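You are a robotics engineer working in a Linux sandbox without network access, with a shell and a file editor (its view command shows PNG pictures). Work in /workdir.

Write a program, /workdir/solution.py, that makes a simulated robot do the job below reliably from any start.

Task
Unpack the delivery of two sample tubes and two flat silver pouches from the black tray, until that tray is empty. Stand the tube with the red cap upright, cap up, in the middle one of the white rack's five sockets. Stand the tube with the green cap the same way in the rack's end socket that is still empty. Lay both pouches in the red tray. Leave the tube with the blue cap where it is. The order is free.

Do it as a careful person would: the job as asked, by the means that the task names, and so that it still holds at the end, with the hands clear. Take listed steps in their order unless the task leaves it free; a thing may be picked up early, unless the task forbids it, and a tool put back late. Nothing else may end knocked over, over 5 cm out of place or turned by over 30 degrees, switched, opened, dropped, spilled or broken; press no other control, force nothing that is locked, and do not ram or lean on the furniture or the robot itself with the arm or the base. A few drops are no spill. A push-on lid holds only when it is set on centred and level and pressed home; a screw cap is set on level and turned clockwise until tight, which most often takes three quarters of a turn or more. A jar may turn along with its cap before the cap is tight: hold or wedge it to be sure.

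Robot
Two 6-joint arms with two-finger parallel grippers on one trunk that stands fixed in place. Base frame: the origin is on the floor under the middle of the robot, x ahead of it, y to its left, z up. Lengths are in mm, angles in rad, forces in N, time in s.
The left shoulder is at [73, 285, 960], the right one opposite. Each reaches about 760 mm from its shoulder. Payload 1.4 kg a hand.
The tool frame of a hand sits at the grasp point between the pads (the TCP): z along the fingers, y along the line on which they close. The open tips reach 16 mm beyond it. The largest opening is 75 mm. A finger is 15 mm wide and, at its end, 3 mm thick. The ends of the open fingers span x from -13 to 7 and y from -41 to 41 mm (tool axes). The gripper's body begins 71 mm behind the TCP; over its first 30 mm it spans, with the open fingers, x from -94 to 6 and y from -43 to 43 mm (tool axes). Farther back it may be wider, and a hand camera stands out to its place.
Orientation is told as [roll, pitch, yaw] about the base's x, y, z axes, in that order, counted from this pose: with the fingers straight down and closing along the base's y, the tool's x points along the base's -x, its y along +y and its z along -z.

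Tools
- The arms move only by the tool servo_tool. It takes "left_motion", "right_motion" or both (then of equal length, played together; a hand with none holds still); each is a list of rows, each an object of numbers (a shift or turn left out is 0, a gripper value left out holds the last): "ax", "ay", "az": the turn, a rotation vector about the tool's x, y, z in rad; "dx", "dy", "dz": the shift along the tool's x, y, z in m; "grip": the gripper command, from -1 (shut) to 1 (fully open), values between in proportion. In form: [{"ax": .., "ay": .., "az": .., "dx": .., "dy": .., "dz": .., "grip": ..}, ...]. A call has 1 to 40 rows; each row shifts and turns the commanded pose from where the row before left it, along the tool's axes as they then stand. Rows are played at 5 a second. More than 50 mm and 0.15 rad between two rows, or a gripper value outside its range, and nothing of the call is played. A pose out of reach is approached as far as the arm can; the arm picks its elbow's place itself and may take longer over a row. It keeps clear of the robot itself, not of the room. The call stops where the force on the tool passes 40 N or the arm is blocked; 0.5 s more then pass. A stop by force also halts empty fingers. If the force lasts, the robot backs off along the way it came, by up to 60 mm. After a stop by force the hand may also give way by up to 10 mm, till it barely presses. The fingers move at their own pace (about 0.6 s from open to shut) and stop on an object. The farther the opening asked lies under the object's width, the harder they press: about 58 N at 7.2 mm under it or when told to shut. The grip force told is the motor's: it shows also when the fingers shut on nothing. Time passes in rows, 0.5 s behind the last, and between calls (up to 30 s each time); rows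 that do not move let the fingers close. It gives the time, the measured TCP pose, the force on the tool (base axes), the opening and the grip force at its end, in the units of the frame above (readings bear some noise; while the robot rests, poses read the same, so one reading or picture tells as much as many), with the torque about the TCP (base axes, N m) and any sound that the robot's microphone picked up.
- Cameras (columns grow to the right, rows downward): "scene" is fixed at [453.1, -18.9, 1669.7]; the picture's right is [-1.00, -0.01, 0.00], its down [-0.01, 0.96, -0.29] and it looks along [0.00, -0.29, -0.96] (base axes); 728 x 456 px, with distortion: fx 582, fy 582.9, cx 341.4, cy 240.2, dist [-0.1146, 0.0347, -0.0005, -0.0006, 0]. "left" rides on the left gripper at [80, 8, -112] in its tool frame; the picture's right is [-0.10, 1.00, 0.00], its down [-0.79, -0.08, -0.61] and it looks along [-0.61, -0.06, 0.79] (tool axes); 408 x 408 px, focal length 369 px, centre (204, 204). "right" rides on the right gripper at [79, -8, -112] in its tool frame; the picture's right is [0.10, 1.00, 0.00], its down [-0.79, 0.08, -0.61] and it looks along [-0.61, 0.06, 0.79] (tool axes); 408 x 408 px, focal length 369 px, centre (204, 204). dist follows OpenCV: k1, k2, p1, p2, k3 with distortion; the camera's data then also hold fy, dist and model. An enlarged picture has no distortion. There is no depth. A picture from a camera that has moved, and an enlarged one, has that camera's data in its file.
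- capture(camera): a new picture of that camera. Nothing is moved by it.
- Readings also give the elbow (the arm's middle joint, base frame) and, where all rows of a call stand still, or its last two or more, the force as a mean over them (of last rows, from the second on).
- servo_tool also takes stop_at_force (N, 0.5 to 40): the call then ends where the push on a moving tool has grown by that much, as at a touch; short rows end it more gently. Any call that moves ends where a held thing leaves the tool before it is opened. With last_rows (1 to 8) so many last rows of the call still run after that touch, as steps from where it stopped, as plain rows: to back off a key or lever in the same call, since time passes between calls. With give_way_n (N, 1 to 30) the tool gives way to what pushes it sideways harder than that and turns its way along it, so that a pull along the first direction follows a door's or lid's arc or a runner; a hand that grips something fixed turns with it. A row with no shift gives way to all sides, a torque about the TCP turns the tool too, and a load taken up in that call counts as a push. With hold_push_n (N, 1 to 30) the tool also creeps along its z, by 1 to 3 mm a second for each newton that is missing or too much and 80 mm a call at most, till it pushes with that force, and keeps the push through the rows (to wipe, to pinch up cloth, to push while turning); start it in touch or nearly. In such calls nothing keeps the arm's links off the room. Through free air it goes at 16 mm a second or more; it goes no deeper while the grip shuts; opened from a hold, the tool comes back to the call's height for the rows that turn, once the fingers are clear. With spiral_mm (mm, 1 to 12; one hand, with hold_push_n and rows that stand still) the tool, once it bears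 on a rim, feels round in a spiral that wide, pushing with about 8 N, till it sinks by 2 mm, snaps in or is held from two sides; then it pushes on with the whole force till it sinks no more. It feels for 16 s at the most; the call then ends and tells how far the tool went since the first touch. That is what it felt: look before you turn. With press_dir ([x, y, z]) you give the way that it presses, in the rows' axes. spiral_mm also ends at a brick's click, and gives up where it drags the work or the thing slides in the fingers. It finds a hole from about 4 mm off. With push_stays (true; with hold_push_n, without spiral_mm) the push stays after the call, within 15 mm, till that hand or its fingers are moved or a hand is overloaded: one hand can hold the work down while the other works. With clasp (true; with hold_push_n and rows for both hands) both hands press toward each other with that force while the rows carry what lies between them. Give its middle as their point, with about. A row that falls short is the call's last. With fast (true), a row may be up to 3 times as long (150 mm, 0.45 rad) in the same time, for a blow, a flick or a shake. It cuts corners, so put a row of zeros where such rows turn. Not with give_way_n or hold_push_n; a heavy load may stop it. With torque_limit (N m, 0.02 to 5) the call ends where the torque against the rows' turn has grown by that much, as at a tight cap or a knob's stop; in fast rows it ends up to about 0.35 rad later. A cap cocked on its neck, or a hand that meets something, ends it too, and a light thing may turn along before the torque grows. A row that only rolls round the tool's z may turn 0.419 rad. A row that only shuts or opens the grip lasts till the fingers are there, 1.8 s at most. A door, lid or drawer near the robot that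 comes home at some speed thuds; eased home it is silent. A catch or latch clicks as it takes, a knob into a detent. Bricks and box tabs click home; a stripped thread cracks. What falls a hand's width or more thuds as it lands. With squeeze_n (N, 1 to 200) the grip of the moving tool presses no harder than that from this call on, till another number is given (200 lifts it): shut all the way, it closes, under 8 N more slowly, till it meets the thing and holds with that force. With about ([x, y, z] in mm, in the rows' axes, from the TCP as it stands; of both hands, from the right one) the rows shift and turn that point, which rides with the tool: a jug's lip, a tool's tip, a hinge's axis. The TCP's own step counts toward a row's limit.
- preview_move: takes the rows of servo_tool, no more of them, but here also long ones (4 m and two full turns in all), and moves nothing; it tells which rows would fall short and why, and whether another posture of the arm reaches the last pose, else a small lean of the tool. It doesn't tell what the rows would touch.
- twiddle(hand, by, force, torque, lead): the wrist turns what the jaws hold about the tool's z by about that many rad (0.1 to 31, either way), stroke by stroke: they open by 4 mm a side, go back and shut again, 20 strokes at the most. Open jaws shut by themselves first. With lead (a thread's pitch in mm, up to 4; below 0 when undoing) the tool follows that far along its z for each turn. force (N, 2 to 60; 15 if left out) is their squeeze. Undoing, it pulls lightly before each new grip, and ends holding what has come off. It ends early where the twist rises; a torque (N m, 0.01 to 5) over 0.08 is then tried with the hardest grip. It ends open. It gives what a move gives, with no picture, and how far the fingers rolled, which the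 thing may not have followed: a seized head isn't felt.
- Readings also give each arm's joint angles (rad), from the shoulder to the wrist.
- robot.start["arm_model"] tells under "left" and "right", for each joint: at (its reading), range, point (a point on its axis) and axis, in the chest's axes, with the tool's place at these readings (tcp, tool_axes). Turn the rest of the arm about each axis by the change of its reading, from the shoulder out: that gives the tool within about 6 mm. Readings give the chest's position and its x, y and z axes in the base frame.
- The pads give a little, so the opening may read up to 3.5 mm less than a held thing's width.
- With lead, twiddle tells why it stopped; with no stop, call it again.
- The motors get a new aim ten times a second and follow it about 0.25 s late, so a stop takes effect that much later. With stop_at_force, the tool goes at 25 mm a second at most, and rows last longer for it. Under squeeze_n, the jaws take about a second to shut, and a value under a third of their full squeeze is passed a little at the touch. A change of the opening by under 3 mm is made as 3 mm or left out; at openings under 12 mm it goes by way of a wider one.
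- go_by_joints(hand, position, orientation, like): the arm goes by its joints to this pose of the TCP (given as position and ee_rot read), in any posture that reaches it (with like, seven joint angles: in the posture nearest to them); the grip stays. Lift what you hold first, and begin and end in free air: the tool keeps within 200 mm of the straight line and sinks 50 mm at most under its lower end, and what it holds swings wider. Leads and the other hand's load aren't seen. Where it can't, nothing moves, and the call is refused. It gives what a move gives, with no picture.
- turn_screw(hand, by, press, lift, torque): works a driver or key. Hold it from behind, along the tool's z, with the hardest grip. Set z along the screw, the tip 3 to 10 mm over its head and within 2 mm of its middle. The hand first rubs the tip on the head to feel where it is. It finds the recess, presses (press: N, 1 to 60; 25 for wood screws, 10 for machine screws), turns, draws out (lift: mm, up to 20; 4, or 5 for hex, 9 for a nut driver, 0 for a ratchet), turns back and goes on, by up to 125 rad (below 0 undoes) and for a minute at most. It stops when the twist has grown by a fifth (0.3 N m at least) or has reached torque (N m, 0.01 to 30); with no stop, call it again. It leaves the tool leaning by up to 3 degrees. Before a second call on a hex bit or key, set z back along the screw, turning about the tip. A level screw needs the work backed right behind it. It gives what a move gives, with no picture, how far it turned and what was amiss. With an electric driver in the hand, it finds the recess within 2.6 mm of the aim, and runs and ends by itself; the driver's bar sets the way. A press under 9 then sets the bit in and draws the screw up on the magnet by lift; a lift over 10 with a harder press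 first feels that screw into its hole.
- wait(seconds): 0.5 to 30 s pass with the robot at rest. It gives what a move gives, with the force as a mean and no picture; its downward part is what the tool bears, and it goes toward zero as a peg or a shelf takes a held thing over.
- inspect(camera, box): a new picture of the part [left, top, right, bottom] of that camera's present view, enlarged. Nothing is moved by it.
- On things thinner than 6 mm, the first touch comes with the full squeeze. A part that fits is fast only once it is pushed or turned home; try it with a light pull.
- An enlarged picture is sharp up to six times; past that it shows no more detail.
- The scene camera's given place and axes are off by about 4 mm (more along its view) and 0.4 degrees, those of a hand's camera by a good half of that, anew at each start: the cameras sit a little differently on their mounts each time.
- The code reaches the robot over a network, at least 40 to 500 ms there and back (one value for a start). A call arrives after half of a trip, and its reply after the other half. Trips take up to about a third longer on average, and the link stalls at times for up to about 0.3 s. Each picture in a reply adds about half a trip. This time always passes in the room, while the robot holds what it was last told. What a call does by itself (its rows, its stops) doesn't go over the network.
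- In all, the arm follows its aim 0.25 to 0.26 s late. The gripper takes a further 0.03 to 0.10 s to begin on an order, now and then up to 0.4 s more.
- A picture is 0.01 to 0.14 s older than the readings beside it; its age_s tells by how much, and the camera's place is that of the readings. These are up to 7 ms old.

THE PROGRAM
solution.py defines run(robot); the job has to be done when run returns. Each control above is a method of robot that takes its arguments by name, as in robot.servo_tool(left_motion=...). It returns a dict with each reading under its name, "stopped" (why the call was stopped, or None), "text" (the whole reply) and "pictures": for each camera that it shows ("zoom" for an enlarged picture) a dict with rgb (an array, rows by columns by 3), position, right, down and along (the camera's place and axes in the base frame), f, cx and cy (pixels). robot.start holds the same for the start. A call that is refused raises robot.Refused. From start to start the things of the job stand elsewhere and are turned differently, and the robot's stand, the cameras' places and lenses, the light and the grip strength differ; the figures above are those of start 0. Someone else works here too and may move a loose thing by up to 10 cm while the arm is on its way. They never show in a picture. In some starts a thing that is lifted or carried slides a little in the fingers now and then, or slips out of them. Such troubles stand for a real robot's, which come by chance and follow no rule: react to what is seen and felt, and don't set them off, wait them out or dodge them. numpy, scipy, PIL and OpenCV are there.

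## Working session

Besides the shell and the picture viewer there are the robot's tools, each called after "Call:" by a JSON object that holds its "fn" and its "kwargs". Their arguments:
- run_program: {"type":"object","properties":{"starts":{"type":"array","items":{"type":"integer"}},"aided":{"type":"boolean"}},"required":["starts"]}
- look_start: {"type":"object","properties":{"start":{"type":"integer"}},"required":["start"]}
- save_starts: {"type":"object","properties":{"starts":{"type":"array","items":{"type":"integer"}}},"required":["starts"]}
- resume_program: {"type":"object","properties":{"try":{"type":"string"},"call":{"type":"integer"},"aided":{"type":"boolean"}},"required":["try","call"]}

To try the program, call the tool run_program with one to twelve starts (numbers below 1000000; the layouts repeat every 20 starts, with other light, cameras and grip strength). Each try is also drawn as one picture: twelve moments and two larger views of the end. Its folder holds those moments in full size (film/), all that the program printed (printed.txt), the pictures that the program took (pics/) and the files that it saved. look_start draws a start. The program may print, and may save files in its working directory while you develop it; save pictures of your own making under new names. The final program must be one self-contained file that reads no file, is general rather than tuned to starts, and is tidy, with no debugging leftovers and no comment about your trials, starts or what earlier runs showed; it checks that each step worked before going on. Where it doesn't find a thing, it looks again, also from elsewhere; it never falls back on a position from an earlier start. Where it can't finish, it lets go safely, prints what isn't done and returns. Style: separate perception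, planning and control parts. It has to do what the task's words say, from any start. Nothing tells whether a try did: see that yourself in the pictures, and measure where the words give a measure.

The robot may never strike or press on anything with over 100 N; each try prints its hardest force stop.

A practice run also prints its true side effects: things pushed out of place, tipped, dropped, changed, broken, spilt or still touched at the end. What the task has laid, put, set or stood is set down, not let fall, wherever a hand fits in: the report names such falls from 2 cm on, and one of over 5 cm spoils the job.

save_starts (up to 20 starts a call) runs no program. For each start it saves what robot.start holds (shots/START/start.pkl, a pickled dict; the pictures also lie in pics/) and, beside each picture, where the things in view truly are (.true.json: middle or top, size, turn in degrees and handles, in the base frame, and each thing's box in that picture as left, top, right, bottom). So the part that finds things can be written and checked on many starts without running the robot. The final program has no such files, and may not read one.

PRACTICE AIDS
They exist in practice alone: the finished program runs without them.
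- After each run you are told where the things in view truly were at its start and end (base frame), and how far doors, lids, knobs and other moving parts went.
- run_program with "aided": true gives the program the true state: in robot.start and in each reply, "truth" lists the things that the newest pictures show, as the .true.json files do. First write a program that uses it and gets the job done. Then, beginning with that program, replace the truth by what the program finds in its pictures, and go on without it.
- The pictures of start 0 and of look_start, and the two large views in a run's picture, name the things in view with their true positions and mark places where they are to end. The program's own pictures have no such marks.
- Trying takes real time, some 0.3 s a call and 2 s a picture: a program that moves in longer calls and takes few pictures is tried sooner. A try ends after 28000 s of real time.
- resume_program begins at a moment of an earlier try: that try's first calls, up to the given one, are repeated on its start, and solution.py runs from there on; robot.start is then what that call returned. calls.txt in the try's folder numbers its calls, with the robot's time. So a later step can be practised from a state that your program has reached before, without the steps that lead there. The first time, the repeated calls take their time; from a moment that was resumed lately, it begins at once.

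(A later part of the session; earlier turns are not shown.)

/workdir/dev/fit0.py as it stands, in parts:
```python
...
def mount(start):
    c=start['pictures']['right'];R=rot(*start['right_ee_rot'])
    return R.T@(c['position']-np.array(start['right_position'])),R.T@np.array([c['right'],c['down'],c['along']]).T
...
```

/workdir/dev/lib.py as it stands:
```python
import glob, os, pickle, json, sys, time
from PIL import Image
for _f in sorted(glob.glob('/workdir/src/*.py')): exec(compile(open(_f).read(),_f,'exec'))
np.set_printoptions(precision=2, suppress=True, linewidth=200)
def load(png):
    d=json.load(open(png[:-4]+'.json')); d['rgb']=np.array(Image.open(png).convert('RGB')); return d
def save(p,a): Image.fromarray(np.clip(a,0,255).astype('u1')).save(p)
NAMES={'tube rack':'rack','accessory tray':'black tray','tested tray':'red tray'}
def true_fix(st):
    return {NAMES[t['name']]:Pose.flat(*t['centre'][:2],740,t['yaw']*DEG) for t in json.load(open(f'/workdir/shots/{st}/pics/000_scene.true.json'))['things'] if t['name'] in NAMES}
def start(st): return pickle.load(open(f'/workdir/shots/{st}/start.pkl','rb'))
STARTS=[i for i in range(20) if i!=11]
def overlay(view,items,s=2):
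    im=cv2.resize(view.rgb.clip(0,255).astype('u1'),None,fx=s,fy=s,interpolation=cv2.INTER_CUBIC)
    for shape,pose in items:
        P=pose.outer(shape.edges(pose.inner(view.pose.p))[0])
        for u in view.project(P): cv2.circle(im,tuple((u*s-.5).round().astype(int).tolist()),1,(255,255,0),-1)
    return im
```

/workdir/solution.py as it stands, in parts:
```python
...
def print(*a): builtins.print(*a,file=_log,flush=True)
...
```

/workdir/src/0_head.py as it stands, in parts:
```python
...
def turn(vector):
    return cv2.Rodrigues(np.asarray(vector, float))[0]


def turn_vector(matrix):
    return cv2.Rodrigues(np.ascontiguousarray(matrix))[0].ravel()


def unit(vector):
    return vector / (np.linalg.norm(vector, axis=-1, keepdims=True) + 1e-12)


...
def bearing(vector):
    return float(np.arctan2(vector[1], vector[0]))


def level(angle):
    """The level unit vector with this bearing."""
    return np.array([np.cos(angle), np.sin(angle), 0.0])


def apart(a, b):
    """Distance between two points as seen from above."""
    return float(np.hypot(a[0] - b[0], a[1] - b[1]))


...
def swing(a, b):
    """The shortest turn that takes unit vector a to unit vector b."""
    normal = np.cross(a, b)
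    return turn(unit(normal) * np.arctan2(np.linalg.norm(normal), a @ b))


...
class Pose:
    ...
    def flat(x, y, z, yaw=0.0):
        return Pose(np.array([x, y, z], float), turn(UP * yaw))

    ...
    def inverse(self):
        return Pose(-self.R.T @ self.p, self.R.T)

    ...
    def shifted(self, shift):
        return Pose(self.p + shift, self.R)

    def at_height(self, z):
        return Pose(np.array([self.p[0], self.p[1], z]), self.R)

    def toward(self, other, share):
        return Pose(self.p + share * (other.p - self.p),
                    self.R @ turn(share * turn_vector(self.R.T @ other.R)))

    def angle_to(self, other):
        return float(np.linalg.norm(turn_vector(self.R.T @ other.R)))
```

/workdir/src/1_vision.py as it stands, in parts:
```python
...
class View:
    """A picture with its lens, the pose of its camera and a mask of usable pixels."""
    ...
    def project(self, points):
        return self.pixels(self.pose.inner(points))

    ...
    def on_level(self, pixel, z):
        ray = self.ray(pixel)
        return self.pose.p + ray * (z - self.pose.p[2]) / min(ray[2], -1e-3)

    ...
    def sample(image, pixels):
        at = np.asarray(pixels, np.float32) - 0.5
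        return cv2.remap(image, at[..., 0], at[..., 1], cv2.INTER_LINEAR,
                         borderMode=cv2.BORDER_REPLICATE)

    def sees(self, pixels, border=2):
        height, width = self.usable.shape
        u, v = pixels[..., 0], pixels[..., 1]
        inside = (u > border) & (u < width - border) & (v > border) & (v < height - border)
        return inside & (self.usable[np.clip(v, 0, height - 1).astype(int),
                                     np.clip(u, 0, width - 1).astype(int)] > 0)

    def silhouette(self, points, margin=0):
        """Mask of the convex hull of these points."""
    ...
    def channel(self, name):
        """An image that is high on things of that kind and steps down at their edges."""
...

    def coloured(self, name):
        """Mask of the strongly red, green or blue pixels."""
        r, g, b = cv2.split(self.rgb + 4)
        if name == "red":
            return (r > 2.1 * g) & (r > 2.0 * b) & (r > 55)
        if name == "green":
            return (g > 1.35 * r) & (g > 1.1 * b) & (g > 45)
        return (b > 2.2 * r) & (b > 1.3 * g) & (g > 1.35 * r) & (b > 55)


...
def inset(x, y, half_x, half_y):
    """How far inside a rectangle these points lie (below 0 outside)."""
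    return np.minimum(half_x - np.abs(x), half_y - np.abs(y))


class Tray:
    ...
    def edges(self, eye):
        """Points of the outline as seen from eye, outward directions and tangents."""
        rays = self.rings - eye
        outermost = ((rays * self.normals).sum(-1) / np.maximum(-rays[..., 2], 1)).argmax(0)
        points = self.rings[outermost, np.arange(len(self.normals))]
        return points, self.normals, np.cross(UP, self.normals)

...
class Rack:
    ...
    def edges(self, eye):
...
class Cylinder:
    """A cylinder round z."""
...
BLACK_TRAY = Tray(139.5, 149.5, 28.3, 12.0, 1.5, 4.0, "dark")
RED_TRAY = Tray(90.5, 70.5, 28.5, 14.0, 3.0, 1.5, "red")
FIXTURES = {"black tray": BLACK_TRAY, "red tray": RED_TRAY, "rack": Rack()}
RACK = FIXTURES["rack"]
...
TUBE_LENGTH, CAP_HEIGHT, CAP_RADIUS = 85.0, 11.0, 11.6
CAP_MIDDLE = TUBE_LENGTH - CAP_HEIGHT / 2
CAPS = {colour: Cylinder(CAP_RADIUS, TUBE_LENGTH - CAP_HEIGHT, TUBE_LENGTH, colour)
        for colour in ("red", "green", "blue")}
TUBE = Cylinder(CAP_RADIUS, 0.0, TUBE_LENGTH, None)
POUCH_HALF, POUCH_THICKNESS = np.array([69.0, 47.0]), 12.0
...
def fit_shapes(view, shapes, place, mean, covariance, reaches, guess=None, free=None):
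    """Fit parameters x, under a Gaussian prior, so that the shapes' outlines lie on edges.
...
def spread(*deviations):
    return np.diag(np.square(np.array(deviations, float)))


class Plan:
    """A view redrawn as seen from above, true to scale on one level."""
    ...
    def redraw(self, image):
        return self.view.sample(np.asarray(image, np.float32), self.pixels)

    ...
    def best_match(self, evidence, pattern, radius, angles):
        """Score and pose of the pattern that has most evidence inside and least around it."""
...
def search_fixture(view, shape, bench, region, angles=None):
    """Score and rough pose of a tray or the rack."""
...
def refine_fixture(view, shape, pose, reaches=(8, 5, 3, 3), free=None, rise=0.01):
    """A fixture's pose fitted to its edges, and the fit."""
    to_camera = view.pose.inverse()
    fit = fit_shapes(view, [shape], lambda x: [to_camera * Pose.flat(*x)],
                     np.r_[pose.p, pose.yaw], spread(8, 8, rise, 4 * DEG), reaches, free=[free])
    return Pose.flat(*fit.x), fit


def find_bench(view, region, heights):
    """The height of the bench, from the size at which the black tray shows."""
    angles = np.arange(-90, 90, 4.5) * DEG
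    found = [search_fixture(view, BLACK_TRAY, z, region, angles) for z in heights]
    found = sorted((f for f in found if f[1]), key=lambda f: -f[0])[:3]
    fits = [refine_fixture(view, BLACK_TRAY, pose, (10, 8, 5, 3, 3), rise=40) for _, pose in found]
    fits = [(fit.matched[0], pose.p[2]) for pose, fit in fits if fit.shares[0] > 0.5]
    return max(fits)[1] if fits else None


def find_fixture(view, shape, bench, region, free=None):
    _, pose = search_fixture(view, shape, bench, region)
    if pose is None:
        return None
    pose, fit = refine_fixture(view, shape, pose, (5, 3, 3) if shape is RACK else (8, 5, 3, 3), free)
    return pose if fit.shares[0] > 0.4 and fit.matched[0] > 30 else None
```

```bash
cd /workdir; python3 - <<'EOF'
s=open('src/1_vision.py').read()
a=s.index('def find_bench'); b=s.index('def find_fixture')
s=s[:a]+'''def find_bench(view, region, heights):
    """The height of the bench, from the size at which a tray shows."""
    angles = np.arange(-90, 90, 4.5) * DEG
    for shape in (RED_TRAY, BLACK_TRAY):
        found = [search_fixture(view, shape, z, region, angles) for z in heights]
        found = sorted((f for f in found if f[1]), key=lambda f: -f[0])[:3]
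        fits = [refine_fixture(view, shape, pose, (8, 5, 3, 3), rise=40) for _, pose in found]
        fits = [(fit.matched[0], pose.p[2]) for pose, fit in fits if fit.shares[0] > 0.7]
        if fits:
            return max(fits)[1]
    return None


def refine_bench(view, fixtures):
    """The bench's height and the fixtures' poses, fitted together."""
    names, to_camera = list(fixtures), view.pose.inverse()

    def poses(x):
        return [Pose.flat(a, b, x[0], yaw) for a, b, yaw in x[1:].reshape(-1, 3)]

    mean = np.concatenate([[fixtures[names[0]].p[2]]]
                          + [np.r_[fixtures[n].p[:2], fixtures[n].yaw] for n in names])
    fit = fit_shapes(view, [FIXTURES[n] for n in names], lambda x: [to_camera * p for p in poses(x)],
                     mean, spread(15, *[8, 8, 2 * DEG] * len(names)), (4, 3, 3))
    return float(fit.x[0]), dict(zip(names, poses(fit.x)))


'''+s[b:]
s=s.replace('''    def coloured(self, name):''','''    def learn_channel(self, name, colour):
        """Add a channel that is high where the picture has this colour."""
        self._channels[name] = -np.minimum(np.linalg.norm(self.rgb - colour, axis=2), 110) / 90

    def coloured(self, name):''')
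s=s.replace('''TUBE = Cylinder''','''FILLING = Cylinder(8.8, 1.0, 50.0, "filling", ends=(True, False))
TUBE = Cylinder''')
open('src/1_vision.py','w').write(s)
EOF
cat > src/2_things.py <<'EOF'
# ----------------------------------------------------------------------------
# Perception: tubes, pouches and the hand's true pose
# ----------------------------------------------------------------------------

def cap_blobs(view, colour, z, hidden=None):
    """Places on level z of the patches that may be a cap of this colour, likeliest first."""
    mask = view.coloured(colour) & (view.usable > 0)
    if hidden is not None:
        mask &= ~hidden
    mask = cv2.morphologyEx(mask.astype(np.uint8), cv2.MORPH_OPEN, np.ones((3, 3), np.uint8))
    _, _, stats, centres = cv2.connectedComponentsWithStats(mask)
    blobs = []
    for (_, _, width, height, area), centre in zip(stats[1:], centres[1:] + 0.5):
        point = view.on_level(centre, z)
        size = 2 * CAP_RADIUS * view.focal[0] / view.pose.inner(point)[2]
        fullness = area / (np.pi / 4 * size ** 2)
        if 0.25 < fullness < 2.6 and max(width, height) < 2.2 * size and area > 0.4 * width * height:
            blobs.append((abs(np.log(fullness)), point))
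    return [point for _, point in sorted(blobs, key=lambda b: b[0])]


def fit_standing_tube(view, colour, foot, rise=1.0):
    """The pose of a tube that stands near foot, and the share of its cap's outline that fits."""
    to_camera = view.pose.inverse()
    size = CAP_RADIUS * view.focal[0] / view.pose.inner(foot + UP * CAP_MIDDLE)[2]
    fit = fit_shapes(view, [CAPS[colour]], lambda x: [to_camera * Pose(x)], foot,
                     spread(10, 10, rise), (max(4, int(size / 2)), 4, 3, 3))
    return Pose(fit.x), (fit.shares[0] if fit.sought[0] > 20 else 0.0)


def learn_filling(view, tube):
    axis = tube.outer([[0, 0, z] for z in range(12, 42, 2)])
    pixels = view.project(axis)
    seen = view.sees(pixels)
    pixels = pixels[seen] if seen.any() else pixels
    view.learn_channel("filling", np.median(view.sample(view.rgb, pixels[None])[0], axis=0))


def fit_held_tube(view, colour, tool, held):
    """The pose in the hand of a tube last known at held, and whether it shows there."""
    to_camera = view.pose.inverse() * tool
    cap = held.outer(UP * CAP_MIDDLE)

    def in_hand(x):
        turned = turn([x[3], x[4], 0]) @ held.R
        return Pose(cap + x[:3] - turned @ UP * CAP_MIDDLE, turned)

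    covariance = spread(5, 1.5, 5, 0.7 * DEG, 8 * DEG)
    centred = fit_shapes(view, [CAPS[colour]], lambda x: [to_camera * in_hand(x)], np.zeros(5),
                         spread(5, 1.5, 5, 0.1 * DEG, 0.5 * DEG), (24, 16, 10, 5, 3))
    best = None
    for pitch in (0, -6, 6, -14, 14, -24, 24):
        guess = centred.x + [0, 0, 0, 0, pitch * DEG]
        learn_filling(view, tool * in_hand(guess))
        fit = fit_shapes(view, [CAPS[colour], FILLING], lambda x: [to_camera * in_hand(x)] * 2,
                         np.zeros(5), covariance, (8, 5, 3, 3), guess)
        merit = fit.shares.sum() - 0.2 * abs(fit.x[4])
        if best is None or merit > best[0]:
            best = (merit, fit)
    fit = best[1]
    return in_hand(fit.x), fit


def pouch_pattern(x, y):
    depth = inset(x, y, *POUCH_HALF)
    return (depth > 0), (depth < -1) & (depth > -12)


def silver(view, plan):
    """Evidence, from -1 to 1, that a spot of the plan shows foil or label."""
    red, green, blue = cv2.split(np.log(plan.redraw(view.rgb) + 8))
    bright = np.percentile(green[plan.seen], 90)
    grey = np.minimum(blue - red + 0.14, blue - green + 0.11)
    lettering = (blue - red > 0.5) & (blue - green > 0.45)
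    evidence = np.clip(np.minimum(4 * (green - bright + 0.7), 20 * grey), -1, 1)
    evidence[lettering] = 1
    size = int(7 / plan.step) | 1
    return cv2.morphologyEx(evidence, cv2.MORPH_CLOSE, np.ones((size, size), np.uint8))


def find_pouches(view, z, region, hidden=None, most=2):
    """Poses (x along the length) of the pouches that lie on level z, with their scores."""
    plan = Plan(view, z, region, 2.5)
    if hidden is not None:
        plan.seen &= plan.redraw(hidden) < 0.5
    if plan.seen.sum() < 100:
        return []
    evidence = silver(view, plan)
    pouches = []
    for _ in range(most):
        score, pose = plan.best_match(evidence, pouch_pattern, 100, np.arange(-90, 90, 3) * DEG)
        local = pose.inner(np.stack([plan.x, plan.y, np.full_like(plan.x, z)], -1))
        depth = inset(local[..., 0], local[..., 1], *POUCH_HALF)
        covered = (evidence[(depth > 0) & plan.seen] > 0).sum() * plan.step ** 2 / (4 * POUCH_HALF.prod())
        if covered < 0.3:
            break
        pouches.append((pose, covered, score))
        evidence[depth > -4] = -0.3
    return pouches


def mask_own_fingers(view, opening):
    """Strike the gripper out of a hand camera's picture."""
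    w, scale = opening, view.usable.shape[1] / 408
    parts = [[(218 - 1.32 * w, 138 - 0.09 * w), (216 - 1.38 * w, 320), (80 - 2.2 * w, 320),
              (100 - 2.0 * w, 268 - 0.2 * w), (168 - 1.41 * w, 200 - 0.3 * w),
              (203 - 1.32 * w, 135 - 0.09 * w)],
             [(204 + 1.3 * w, 138 + 0.1 * w), (198 + 1.25 * w, 190), (196 + 1.3 * w, 380),
              (340 + 2.0 * w, 380), (322 + 1.5 * w, 285), (250 + 1.4 * w, 198 + 0.05 * w),
              (219 + 1.32 * w, 137 + 0.12 * w)],
             [(0, 305), (330 - 1.5 * w, 318), (335 - 1.5 * w, 358), (408, 365), (408, 408), (0, 408)]]
    for part in parts:
        cv2.fillPoly(view.usable, [(np.array(part) * scale).astype(np.int32)], 0)


class HandError:
    """How the hand's true pose differs from its reading.

    x holds a shift in the base frame, and a shift and a turn in the tool's frame.
    """

    def __init__(self):
        self.x = np.zeros(9)
        self.covariance = spread(6, 6, 8, 4, 4, 4, *[3 * DEG] * 3)
        self.seen_at = None

    def true(self, read, x=None):
        x = self.x if x is None else x
        return (read * Pose(x[3:6], turn(x[6:9]))).shifted(x[:3])

    def read(self, true):
        return true.shifted(-self.x[:3]) * Pose(self.x[3:6], turn(self.x[6:9])).inverse()

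    def loosened(self, read):
        """The covariance after the arm has gone on to this pose."""
        if self.seen_at is None:
            return self.covariance
        way = min(np.linalg.norm(read.p - self.seen_at.p), 300)
        angle = min(read.angle_to(self.seen_at), 1.5)
        shift, rotation = 0.4 + 0.008 * way + 2 * angle, (0.1 + 0.001 * way + 0.8 * angle) * DEG
        return self.covariance + spread(*[shift] * 3, 0.1, 0.1, 0.1, *[rotation] * 3)

    def update(self, view, read, mount, fixtures, free):
        """Learn from the fixtures' edges in a hand picture.

        Gives each fixture's refitted pose, the share of its visible outline that fits, and
        the count of outline points in view.
        """
        names = list(fixtures)
        covariance = np.zeros((9 + 3 * len(names),) * 2)
        covariance[:9, :9] = self.loosened(read)
        covariance[9:, 9:] = spread(*[1.0, 1.0, 0.3 * DEG] * len(names))
        mean = np.r_[self.x, np.zeros(3 * len(names))]

        def poses(x):
            return [Pose.flat(*(fixtures[n].p + [dx, dy, 0]), fixtures[n].yaw + dyaw)
                    for n, (dx, dy, dyaw) in zip(names, x[9:].reshape(-1, 3))]

        def place(x):
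            to_camera = (self.true(read, x) * mount).inverse()
            return [to_camera * pose for pose in poses(x)]

        def attempt(guess, reaches):
            return fit_shapes(view, [FIXTURES[n] for n in names], place, mean, covariance,
                              reaches, guess, [free[n] for n in names])

        def merit(fit):
            return fit.matched.sum() - 0.4 * fit.sought.sum()

        if self.seen_at is None:
            guesses = self.rough_guesses(view, names, place, mean)
        else:
            guesses = [mean + np.eye(len(mean))[i] * s for i in range(3) for s in (-4, 4)]
        fits = [attempt(mean, (5, 3, 3)), attempt(mean, (12, 8, 5, 3, 3))]
        if self.seen_at is None or max(f.matched.sum() / max(f.sought.sum(), 1) for f in fits) < 0.7:
            fits += [attempt(guess, (10, 6, 4, 3, 3)) for guess in guesses]
        fit = max(fits, key=merit)
        good = fit.matched.sum() > max(25, 0.5 * fit.sought.sum())
        if good:
            self.x, self.covariance, self.seen_at = fit.x[:9], fit.covariance[:9, :9], read
        return good, {n: found for n, found in zip(names, zip(poses(fit.x), fit.shares, fit.sought))}

    @staticmethod
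    def rough_guesses(view, names, place, mean):
        """The errors, out of a coarse grid, under which the fixtures' outlines fit best."""
        blurred = [cv2.GaussianBlur(view.channel(FIXTURES[n].channel), (0, 0), 5) for n in names]
        outlines = [FIXTURES[n].edges(local.inner(np.zeros(3))) for n, local in zip(names, place(mean))]
        scored = []
        angles = np.arange(-6, 6.1, 2) * DEG
        for roll in angles:
            for pitch in np.arange(-9, 9.1, 1.5) * DEG:
                for yaw in angles:
                    x = mean.copy()
                    x[6:9] = roll, pitch, yaw
                    score = 0.0
                    for image, local, (points, normals, _) in zip(blurred, place(x), outlines):
                        pixels = view.pixels(local.outer([points - 3 * normals, points + 3 * normals]))
                        inner, outer = view.sample(image, pixels)
                        score += np.clip(inner - outer, -0.3, 0.3)[view.sees(pixels).all(0)].sum()
                    scored.append((score, x))
        guesses = [x for _, x in sorted(scored, key=lambda s: -s[0])[:6]]
        sideways = [np.eye(len(mean))[i] * s for i in (0, 1) for s in (-10, 10)]
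        return guesses + [x + shift for x in [mean] + guesses[:2] for shift in sideways]


EOF
cat > src/3_plan.py <<'EOF'
# ----------------------------------------------------------------------------
# Planning
# ----------------------------------------------------------------------------

FINGERTIPS = np.array([-3.0, 0.0, 16.0])
FULL_OPENING = 75.0


def hand_pose(point, heading, tilt, roll=0.0):
    """The hand at a point, its fingers leaning from straight down by tilt toward heading."""
    return Pose(np.array(point, float),
                turn(UP * heading) @ turn([0, -tilt, 0]) @ FINGERS_DOWN @ turn(UP * roll))


class Reach:
    """The kinematics of one arm."""
    LIMIT_MARGIN, LEAST_ELBOW = 0.07, 0.5

    def __init__(self, start, side):
        model = start["arm_model"][side]
        chest = Pose(np.array(start["chest position"], float), np.array(start["chest axes"], float).T)
        self.joints = [i for i, axis in enumerate(model["axis"]) if np.linalg.norm(axis) > 0.5]
        self.home = np.array(model["at"])[self.joints]
        self.points = chest.outer(np.array(model["point"])[self.joints])
        self.axes = unit(np.array(model["axis"])[self.joints] @ chest.R.T)
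        self.tool = chest * Pose(np.array(model["tcp"], float),
                                 turn(turn_vector(np.array(model["tool_axes"], float).T)))
        self.limits = np.array(model["range"])[self.joints] + [self.LIMIT_MARGIN, -self.LIMIT_MARGIN]
        self.limits[2, 0] = self.LEAST_ELBOW
        self.shoulder = self.points[0]

    def outward(self, point):
        return bearing(point - self.shoulder)

    def forward(self, angles):
        """The tool's pose and the Jacobian."""
        link, points, axes = Pose(np.zeros(3)), [], []
        for point, axis, angle in zip(self.points, self.axes, angles - self.home):
            points.append(link.outer(point))
            axes.append(link.R @ axis)
            turned = turn(axis * angle)
            link = link * Pose(point - turned @ point, turned)
        tool, axes = link * self.tool, np.array(axes)
        return tool, np.vstack([np.cross(axes, tool.p - np.array(points)).T, axes.T])

    def solve(self, pose, angles=None):
        """Joint angles that reach the pose well within the limits, or None."""
        angles = np.clip(self.home if angles is None else angles, *self.limits.T)
        scale, last = np.array([1, 1, 1, 200, 200, 200]), np.inf
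        for _ in range(40):
            tool, jacobian = self.forward(angles)
            error = np.r_[pose.p - tool.p, turn_vector(pose.R @ tool.R.T)] * scale
            size = np.linalg.norm(error)
            if size < 0.3:
                return angles
            if abs(last - size) < 0.01:
                break
            jacobian, last = jacobian * scale[:, None], size
            step = np.linalg.solve(jacobian.T @ jacobian + 25 * np.eye(6), jacobian.T @ error)
            angles = np.clip(angles + step * min(1, 0.5 / np.abs(step).max()), *self.limits.T)
        return None


EOF
cat > src/4_control.py <<'EOF'
# ----------------------------------------------------------------------------
# Control
# ----------------------------------------------------------------------------

class Arm:
    """Moves one hand through true poses and keeps track of the commanded one."""

    def __init__(self, robot, side):
        self.robot, self.side = robot, side
        self.reply = robot.start
        self.reach = Reach(robot.start, side)
        self.error = HandError()
        self.aim = self.reading
        self.asked_opening = self.opening

    def _value(self, name):
        return self.reply[f"{self.side}_{name}"]

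    @property
    def reading(self):
        roll, pitch, yaw = self._value("ee_rot")
        return Pose(np.array(self._value("position"), float),
                    turn(UP * yaw) @ turn([0, pitch, 0]) @ turn([roll, 0, 0]) @ FINGERS_DOWN)

    @property
    def pose(self):
        return self.error.true(self.reading)

    @property
    def target(self):
        return self.error.true(self.aim)

    @property
    def opening(self):
        return float(self._value("gripper_width"))

    @property
    def grip_force(self):
        return float(self._value("grasp_force"))

    def reaches(self, pose):
        return self.reach.solve(self.error.read(pose)) is not None

    def play(self, aims, openings=None, **options):
        """Command a row for each aim; gives the reason if the robot stopped early."""
        for first in range(0, len(aims), 40):
            rows, before = [], self.aim
            for i, aim in enumerate(aims[first:first + 40], first):
                step = before.inverse() * aim
                values = np.r_[step.p / 1000, turn_vector(step.R)]
                rows.append(dict(zip(("dx", "dy", "dz", "ax", "ay", "az"), map(float, values))))
                if openings is not None:
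                    self.asked_opening = float(np.clip(openings[i], 0, FULL_OPENING))
                    rows[-1]["grip"] = 2 * self.asked_opening / FULL_OPENING - 1
                before = aim
            self.reply = self.robot.servo_tool(**{f"{self.side}_motion": rows}, **options)
            self.aim = self.reading if self.reply["stopped"] else before
            if self.reply["stopped"]:
                return self.reply["stopped"]
        return None

    def move(self, *poses, pace=30.0, opening=None, **options):
        """Go through the poses in straight lines, by about pace mm a row, and come to rest."""
        aims, before = [], self.aim
        for pose in poses:
            goal = self.error.read(pose)
            rows = max(np.linalg.norm(goal.p - before.p) / pace, before.angle_to(goal) / 0.1)
            rows = int(np.ceil(rows + 0.5))
            shares = np.arange(1, rows + 1) / rows
            shares -= 0.35 * np.sin(2 * np.pi * shares) / (2 * np.pi)
            aims += [before.toward(goal, share) for share in shares]
            before = goal
        aims.append(before)
        return self.play(aims, None if opening is None else [opening] * len(aims), **options)

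    def settle(self, pose, across=1.5, up=3.0, tries=5):
        """Move the command until the hand rests at the pose, in spite of the joints' friction."""
        for attempt in range(tries + 1):
            here = self.pose
            close = apart(here.p, pose.p) < across and abs(here.p[2] - pose.p[2]) < up
            if close and here.angle_to(pose) < 1.2 * DEG:
                return True
            if attempt == tries or np.linalg.norm(self.target.p - pose.p) > 30:
                break
            if self.move(Pose(self.target.p + pose.p - here.p, pose.R @ here.R.T @ self.target.R)):
                break
        return False

    def grip(self, opening, rows=3, **options):
        openings = np.linspace(self.asked_opening, opening, rows + 1)[1:]
        return self.play([self.aim] * (rows + 1), list(openings) + [opening], **options)


EOF
cat > src/5_job.py <<'EOF'
# ----------------------------------------------------------------------------
# The job
# ----------------------------------------------------------------------------

def note(*items, **named):
    pass


class Lookout:
    """Takes the pictures and keeps the places of the things."""

    def __init__(self, robot, arm):
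        self.robot, self.arm = robot, arm
        self.mount = arm.reading.inverse() * View(robot.start["pictures"][arm.side]).pose
        x, y, z = arm.reach.shoulder
        self.region = (x + 200, y - 600), (x + 820, y + 450)
        self.heights = z + np.arange(-300, -40, 30)
        self.bench, self.fixtures, self.tubes, self.pouches = None, {}, {}, []

    def scene(self):
        return View(self.robot.capture(camera="scene")["pictures"]["scene"])

    def floor_under(self, point):
        for name, pose in self.fixtures.items():
            if inset(*pose.inner(point)[:2], *FIXTURES[name].half) > 0:
                return self.bench + FIXTURES[name].FLOOR
        return self.bench

    def covered(self, view, names, margin=3):
        mask = np.zeros(view.usable.shape, bool)
        for name in names:
            if name in self.fixtures:
                mask |= view.silhouette(self.fixtures[name].outer(FIXTURES[name].hull), margin)
        return mask

    def survey(self):
        view = self.scene()
        first = self.bench is None
        if first:
            self.bench = find_bench(view, self.region, self.heights)
        found = {n: find_fixture(view, s, self.bench, self.region) for n, s in FIXTURES.items()}
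        self.fixtures = {n: pose for n, pose in found.items() if pose}
        if first:
            self.bench, self.fixtures = refine_bench(view, self.fixtures)
        self.tubes = {}
        for colour in CAPS:
            tube = self.standing_tube(view, colour)
            if tube:
                self.tubes[colour] = tube
        self.pouches = find_pouches(view, self.bench + 12, self.region, self.covered(view, ["rack"]))
        note("survey", bench=self.bench, fixtures=self.fixtures, tubes=self.tubes, pouches=self.pouches)

    def standing_tube(self, view, colour):
        hidden = self.covered(view, ["red tray"]) if colour == "red" else None
        for cap in cap_blobs(view, colour, self.bench + 4 + CAP_MIDDLE, hidden)[:3]:
            tube, share = fit_standing_tube(view, colour, np.r_[cap[:2], self.floor_under(cap)])
            note("cap", colour, tube=tube, share=share)
            if share > 0.6:
                return tube
        return None

    def glance(self, carried=None):
        """A hand picture, with its camera's pose corrected by the fixtures that it shows."""
        view = View(self.robot.capture(camera=self.arm.side)["pictures"][self.arm.side])
        mask_own_fingers(view, self.arm.opening)
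        read = view.pose * self.mount.inverse()
        view.pose = self.arm.error.true(read) * self.mount
        clear = np.ones(view.usable.shape, bool)
        for tube in self.tubes.values():
            clear &= ~view.silhouette(tube.outer(TUBE.hull), 4)
        if carried is not None:
            clear &= ~view.silhouette((self.arm.error.true(read) * carried).outer(TUBE.hull), 4)
        free = {n: clear if n == "rack" else clear & ~self.covered(view, ["rack"]) for n in self.fixtures}
        good, seen = self.arm.error.update(view, read, self.mount, self.fixtures, free)
        view.pose = self.arm.error.true(read) * self.mount
        note("glance", good=good, x=self.arm.error.x[:6], r=self.arm.error.x[6:] / DEG,
             seen={n: (round(s[1], 2), int(s[2])) for n, s in seen.items()})
        return view, self.arm.error.true(read), seen


class Job:
    def __init__(self, robot):
        self.robot = robot
        self.arm, self.idle = Arm(robot, "right"), Arm(robot, "left")
        self.lookout = Lookout(robot, self.arm)

    def folded(self, arm, heading, radius, rise):
        return hand_pose(arm.reach.shoulder + level(heading) * radius + UP * rise, heading, 8 * DEG)

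    def park(self):
        self.arm.move(self.folded(self.arm, -50 * DEG, 225, 70), pace=34, opening=FULL_OPENING)

    def prepare(self):
        if self.idle.pose.p[1] < 150:
            self.idle.move(self.folded(self.idle, -65 * DEG, 240, 90))
        self.park()
        self.lookout.survey()
        rack = self.lookout.fixtures["rack"]
        heading = self.arm.reach.outward(rack.p)
        self.arm.move(hand_pose(rack.p - level(heading) * 90 + UP * 180, heading, 12 * DEG))
        self.lookout.glance()

    def least_tilt(self, points, heading=None, least=10):
        for tilt in np.arange(least, 50, 2) * DEG:
            if all(self.arm.reaches(hand_pose(p, self.arm.reach.outward(p) if heading is None else heading, tilt))
                   for p in points):
                return tilt
        return None

    def shelve(self, colour, index):
        arm, lookout = self.arm, self.lookout
        tube, rack = lookout.tubes[colour], lookout.fixtures["rack"]
        along = np.sign(-rack.inner(lookout.tubes["blue"].p)[0]) * index * RACK.PITCH
        socket = rack.outer([along, 0, RACK.height])
        cap = tube.outer(UP * CAP_MIDDLE)
        carry = socket[2] + 14 + CAP_MIDDLE
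        tilt = self.least_tilt([np.r_[cap[:2], carry], np.r_[socket[:2], carry]])
        heading = arm.reach.outward(cap)
        note("plan", tilt=tilt / DEG)
        arm.move(hand_pose(cap + UP * 55 - level(heading) * 30, heading, tilt), opening=FULL_OPENING)
        view, _, _ = lookout.glance()
        tube = lookout.standing_tube(view, colour)
        grasp = hand_pose(tube.outer(UP * CAP_MIDDLE), heading, tilt)
        arm.move(grasp.shifted(UP * 30), grasp, pace=15, opening=55)
        arm.settle(grasp)
        view, tool, _ = lookout.glance()
        tube = lookout.standing_tube(view, colour) or tube
        arm.grip(0, squeeze_n=20)
        held = arm.pose.inverse() * tube
        del lookout.tubes[colour]
        note("held", held=held)
        arm.move(grasp.at_height(carry + 8), pace=15)
        heading = arm.reach.outward(socket)
        for back, side in ((35, 35), (0, 0), (0, 0)):
            view, tool, seen = lookout.glance(held)
            held, fit = fit_held_tube(view, colour, tool, held)
            note("held", held=held, shares=fit.shares, sd=np.sqrt(np.diag(fit.covariance)))
            if seen["rack"][1] > 0.5 and seen["rack"][2] > 30:
                socket = seen["rack"][0].outer([along, 0, RACK.height])
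            hand = hand_pose(socket, heading, tilt)
            turned = swing(hand.R @ held.axis, UP) @ hand.R
            hover = Pose(socket + UP * 10 - turned @ held.p, turned)
            goal = hover.shifted(-level(heading) * back - level(heading + np.pi / 2) * side + UP * (8 if back else 0))
            if np.linalg.norm(goal.p - arm.pose.p) > 10:
                arm.move(goal, pace=20)
            if not back:
                arm.settle(goal, across=1.0)
        offset = arm.target.p - arm.pose.p
        arm.move(arm.target.shifted(-UP * 24), pace=6)
        view, tool, seen = lookout.glance(held)
        held, fit = fit_held_tube(view, colour, tool, held)
        note("in", foot=(tool * held).p, socket=socket, held=held, shares=fit.shares)
        arm.move(arm.target.shifted(-UP * (arm.pose.outer(held.p)[2] - lookout.bench - RACK.FLOOR + 2)), pace=8)
        note("down", foot=(arm.pose * held).p)
        arm.grip(50, rows=4)
        arm.move(arm.target.shifted(UP * 60 - level(heading) * 15), pace=20)
        view, _, _ = lookout.glance()
        lookout.tubes[colour] = lookout.standing_tube(view, colour)

    def run(self):
        self.prepare()
        self.shelve("green", 2)
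        self.shelve("red", 0)
        self.park()
        self.lookout.survey()


def run(robot):
    Job(robot).run()
EOF
cat > dev/debug.py <<'EOF'


# ---- development logging (not part of the final file) ----
import pickle, time, traceback
np.set_printoptions(precision=1, suppress=True, linewidth=250)
_log = open('log.txt', 'w')
_state = {'clock': 0, 'n': 0}
def _fmt(v):
    if isinstance(v, Pose): return f'<{v.p} yaw{v.yaw/DEG:.1f} z{np.round(v.axis*57.3,1)}>'
    if isinstance(v, dict): return '{' + ', '.join(f'{k}:{_fmt(x)}' for k, x in v.items()) + '}'
    if isinstance(v, (list, tuple)): return '(' + ', '.join(_fmt(x) for x in v) + ')'
    if isinstance(v, (float, np.floating)): return f'{v:.2f}'
    if isinstance(v, np.ndarray) and v.size and np.abs(v).max() <= 1: return str(np.round(v, 2).tolist())
    return str(v)
def note(*items, **named):
    _log.write(f"[{_state['clock']:.0f}s #{_state['n']}] " + ' '.join([_fmt(i) for i in items] + [f'{k}={_fmt(v)}' for k, v in named.items()]) + '\n'); _log.flush()
_calls = []
class _Spy:
    def __init__(self, robot): self._r = robot; self.start = robot.start; self.Refused = robot.Refused; self.truth = robot.start.get('truth'); _calls.append(('start', {}, robot.start))
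    def __getattr__(self, name):
        f = getattr(self._r, name)
        def call(**kw):
            r = f(**kw); _state['n'] += 1; _state['clock'] = r.get('clock', _state['clock'])
            _calls.append((name, kw, r))
            if r.get('truth'): self.truth = r['truth']
            return r
        return call
_play = Arm.play
def _logged_play(self, aims, openings=None, **options):
    stop = _play(self, aims, openings, **options)
    t, p = self.target, self.pose
    note('   mv', self.side[0], len(aims), 'aim', t.p, 'off', p.p - t.p, turn_vector(p.R @ t.R.T) / DEG, 'z', p.axis * 57.3, 'F', self._value('wrist_force'), 'w', self.opening, 'g', self.grip_force, stop or '',
         *[l for l in self.reply['text'].split('\n') if 'sound' in l or 'heard' in l or 'short' in l])
    return stop
Arm.play = _logged_play
_run = run
def run(robot):
    try:
        _run(_Spy(robot))
    except Exception:
        note(traceback.format_exc()); raise
    finally:
        pickle.dump(_calls, open('calls.pkl', 'wb'))
EOF
cat > dev/build.sh <<'EOF'
#!/bin/bash
# build.sh [extra files]: development build with logging
cd /workdir; cat src/*.py "$@" dev/debug.py > solution.py; python3 -m py_compile solution.py; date
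EOF
chmod +x dev/build.sh; dev/build.sh
cat > /tmp/t.py <<'EOF'
exec(open('/workdir/dev/lib.py').read())
class R:
    def __init__(s,st): s.start=start(st)
    def capture(s,camera): return s.start
for st in (0,2,6,9,10,12,14,16):
    r=R(st); j=Job(r); t=time.time(); j.lookout.survey(); L=j.lookout
    print(st,round(L.bench,1),{k:v.p.round() for k,v in L.tubes.items()},[(p.p.round(),round(p.yaw/DEG),round(c,2),round(s,2)) for p,c,s in L.pouches],time.time()-t)
    t=time.time(); v,tool,seen=L.glance(); print('    ',j.arm.error.x[:6],j.arm.error.x[6:]/DEG,{n:(round(s[1],2),int(s[2])) for n,s in seen.items()},time.time()-t)
    print('    ',j.arm.reaches(j.folded(j.arm,-50*DEG,225,70)),j.idle.reaches(j.folded(j.idle,-65*DEG,240,90)))
EOF
python3 /tmp/t.py 2>&1 | sed 's/np.float64//g; s/array//g'
```

```text
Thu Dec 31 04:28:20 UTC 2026
0 745.0 {'red': ([ 607., -415.,  749.]), 'green': ([ 486., -415.,  749.]), 'blue': ([ 466., -306.,  750.])} [(([ 482., -555.,  757.]), -90, (0.98), 1.93), (([ 610., -558.,  757.]), -84, (1.0), 1.84)] 2.388765811920166
     [ 6.28 -7.72  6.79 -2.77 -3.44 -1.71] [ 2.52 -1.72 -1.88] {'black tray': ((1.0), 76), 'red tray': ((1.0), 9), 'rack': ((0.73), 207)} 0.7338132858276367
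     True True
2 741.2 {'red': ([ 554., -412.,  745.]), 'green': ([ 434., -412.,  745.]), 'blue': ([ 414., -302.,  746.])} [(([ 428., -553.,  753.]), -90, (0.98), 1.89), (([ 558., -553.,  753.]), -84, (1.0), 1.77)] 2.6363227367401123
     [ 0.74 -0.88  4.62 -0.34 -0.39 -1.15] [-0.77  1.92  2.73] {'black tray': ((0.99), 116), 'red tray': ((1.0), 15), 'rack': ((0.7), 103)} 0.6610758304595947
     True True
6 736.1 {'red': ([ 545., -455.,  740.]), 'green': ([ 425., -456.,  740.]), 'blue': ([ 405., -347.,  741.])} [(([ 420., -598.,  748.]), -90, (0.98), 1.88), (([ 548., -598.,  748.]), -84, (1.0), 1.8)] 2.5515739917755127
     [-1.85  0.96 -3.45  0.81  0.43  0.87] [ 0.6  -4.32  2.2 ] {'black tray': ((1.0), 60), 'red tray': ((0.96), 53), 'rack': ((0.98), 205)} 0.6735563278198242
     True True
9 736.4 {'red': ([ 599., -366.,  740.]), 'green': ([ 479., -366.,  740.]), 'blue': ([ 459., -257.,  741.])} [(([ 473., -508.,  748.]), -90, (0.98), 1.88), (([ 603., -508.,  748.]), -84, (1.0), 1.76)] 2.5589118003845215
     [-1.43 -3.9   1.65  0.65 -1.72 -0.42] [ 1.61 -3.37 -3.76] {'black tray': ((0.65), 65), 'red tray': ((0.97), 32), 'rack': ((0.93), 187)} 0.7200260162353516
     True True
10 745.1 {'red': ([ 549., -459.,  749.]), 'green': ([ 429., -458.,  749.]), 'blue': ([ 410., -348.,  750.])} [(([ 422., -598.,  757.]), -90, (0.98), 1.91), (([ 550., -600.,  757.]), -84, (1.0), 1.81)] 2.4695494174957275
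     [ 0.93  2.46  1.21 -0.42  1.09 -0.3 ] [ 1.32 -1.34  0.98] {'black tray': ((1.0), 50), 'red tray': ((0.98), 57), 'rack': ((0.98), 243)} 0.6265461444854736
     True True
12 732.6 {'red': ([ 593., -414.,  737.]), 'green': ([ 473., -413.,  737.]), 'blue': ([ 454., -304.,  738.])} [(([ 467., -555.,  745.]), -90, (0.98), 1.9), (([ 595., -555.,  745.]), -84, (1.0), 1.82)] 2.426365852355957
     [-2.64 -1.78 -4.16  1.19 -0.78  1.03] [-0.83  1.44  1.08] {'black tray': ((1.0), 55), 'red tray': ((1.0), 12), 'rack': ((0.82), 211)} 0.5953283309936523
     True True
14 734.7 {'red': ([ 549., -470.,  739.]), 'green': ([ 429., -469.,  739.]), 'blue': ([ 410., -359.,  740.])} [(([ 552., -613.,  747.]), -84, (1.0), 1.74), (([ 422., -610.,  747.]), -90, (0.9), 1.71)] 2.369987964630127
     [ 0.74 -2.83  1.25 -0.32 -1.26 -0.31] [-0.67  2.38 -1.12] {'black tray': ((1.0), 14), 'red tray': ((1.0), 70), 'rack': ((0.98), 210)} 0.6967644691467285
     True True
16 729.0 {'red': ([ 555., -407.,  733.]), 'green': ([ 435., -408.,  733.]), 'blue': ([ 414., -300.,  734.])} [(([ 430., -548.,  741.]), -90, (0.98), 1.88), (([ 560., -545.,  741.]), -84, (1.0), 1.77)] 2.431183099746704
     [ 4.01  1.64 -7.47 -1.78  0.75  1.86] [ 1.92  0.51 -2.3 ] {'black tray': ((0.96), 139), 'red tray': ((1.0), 9), 'rack': ((0.39), 49)} 0.6162159442901611
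     True True
```

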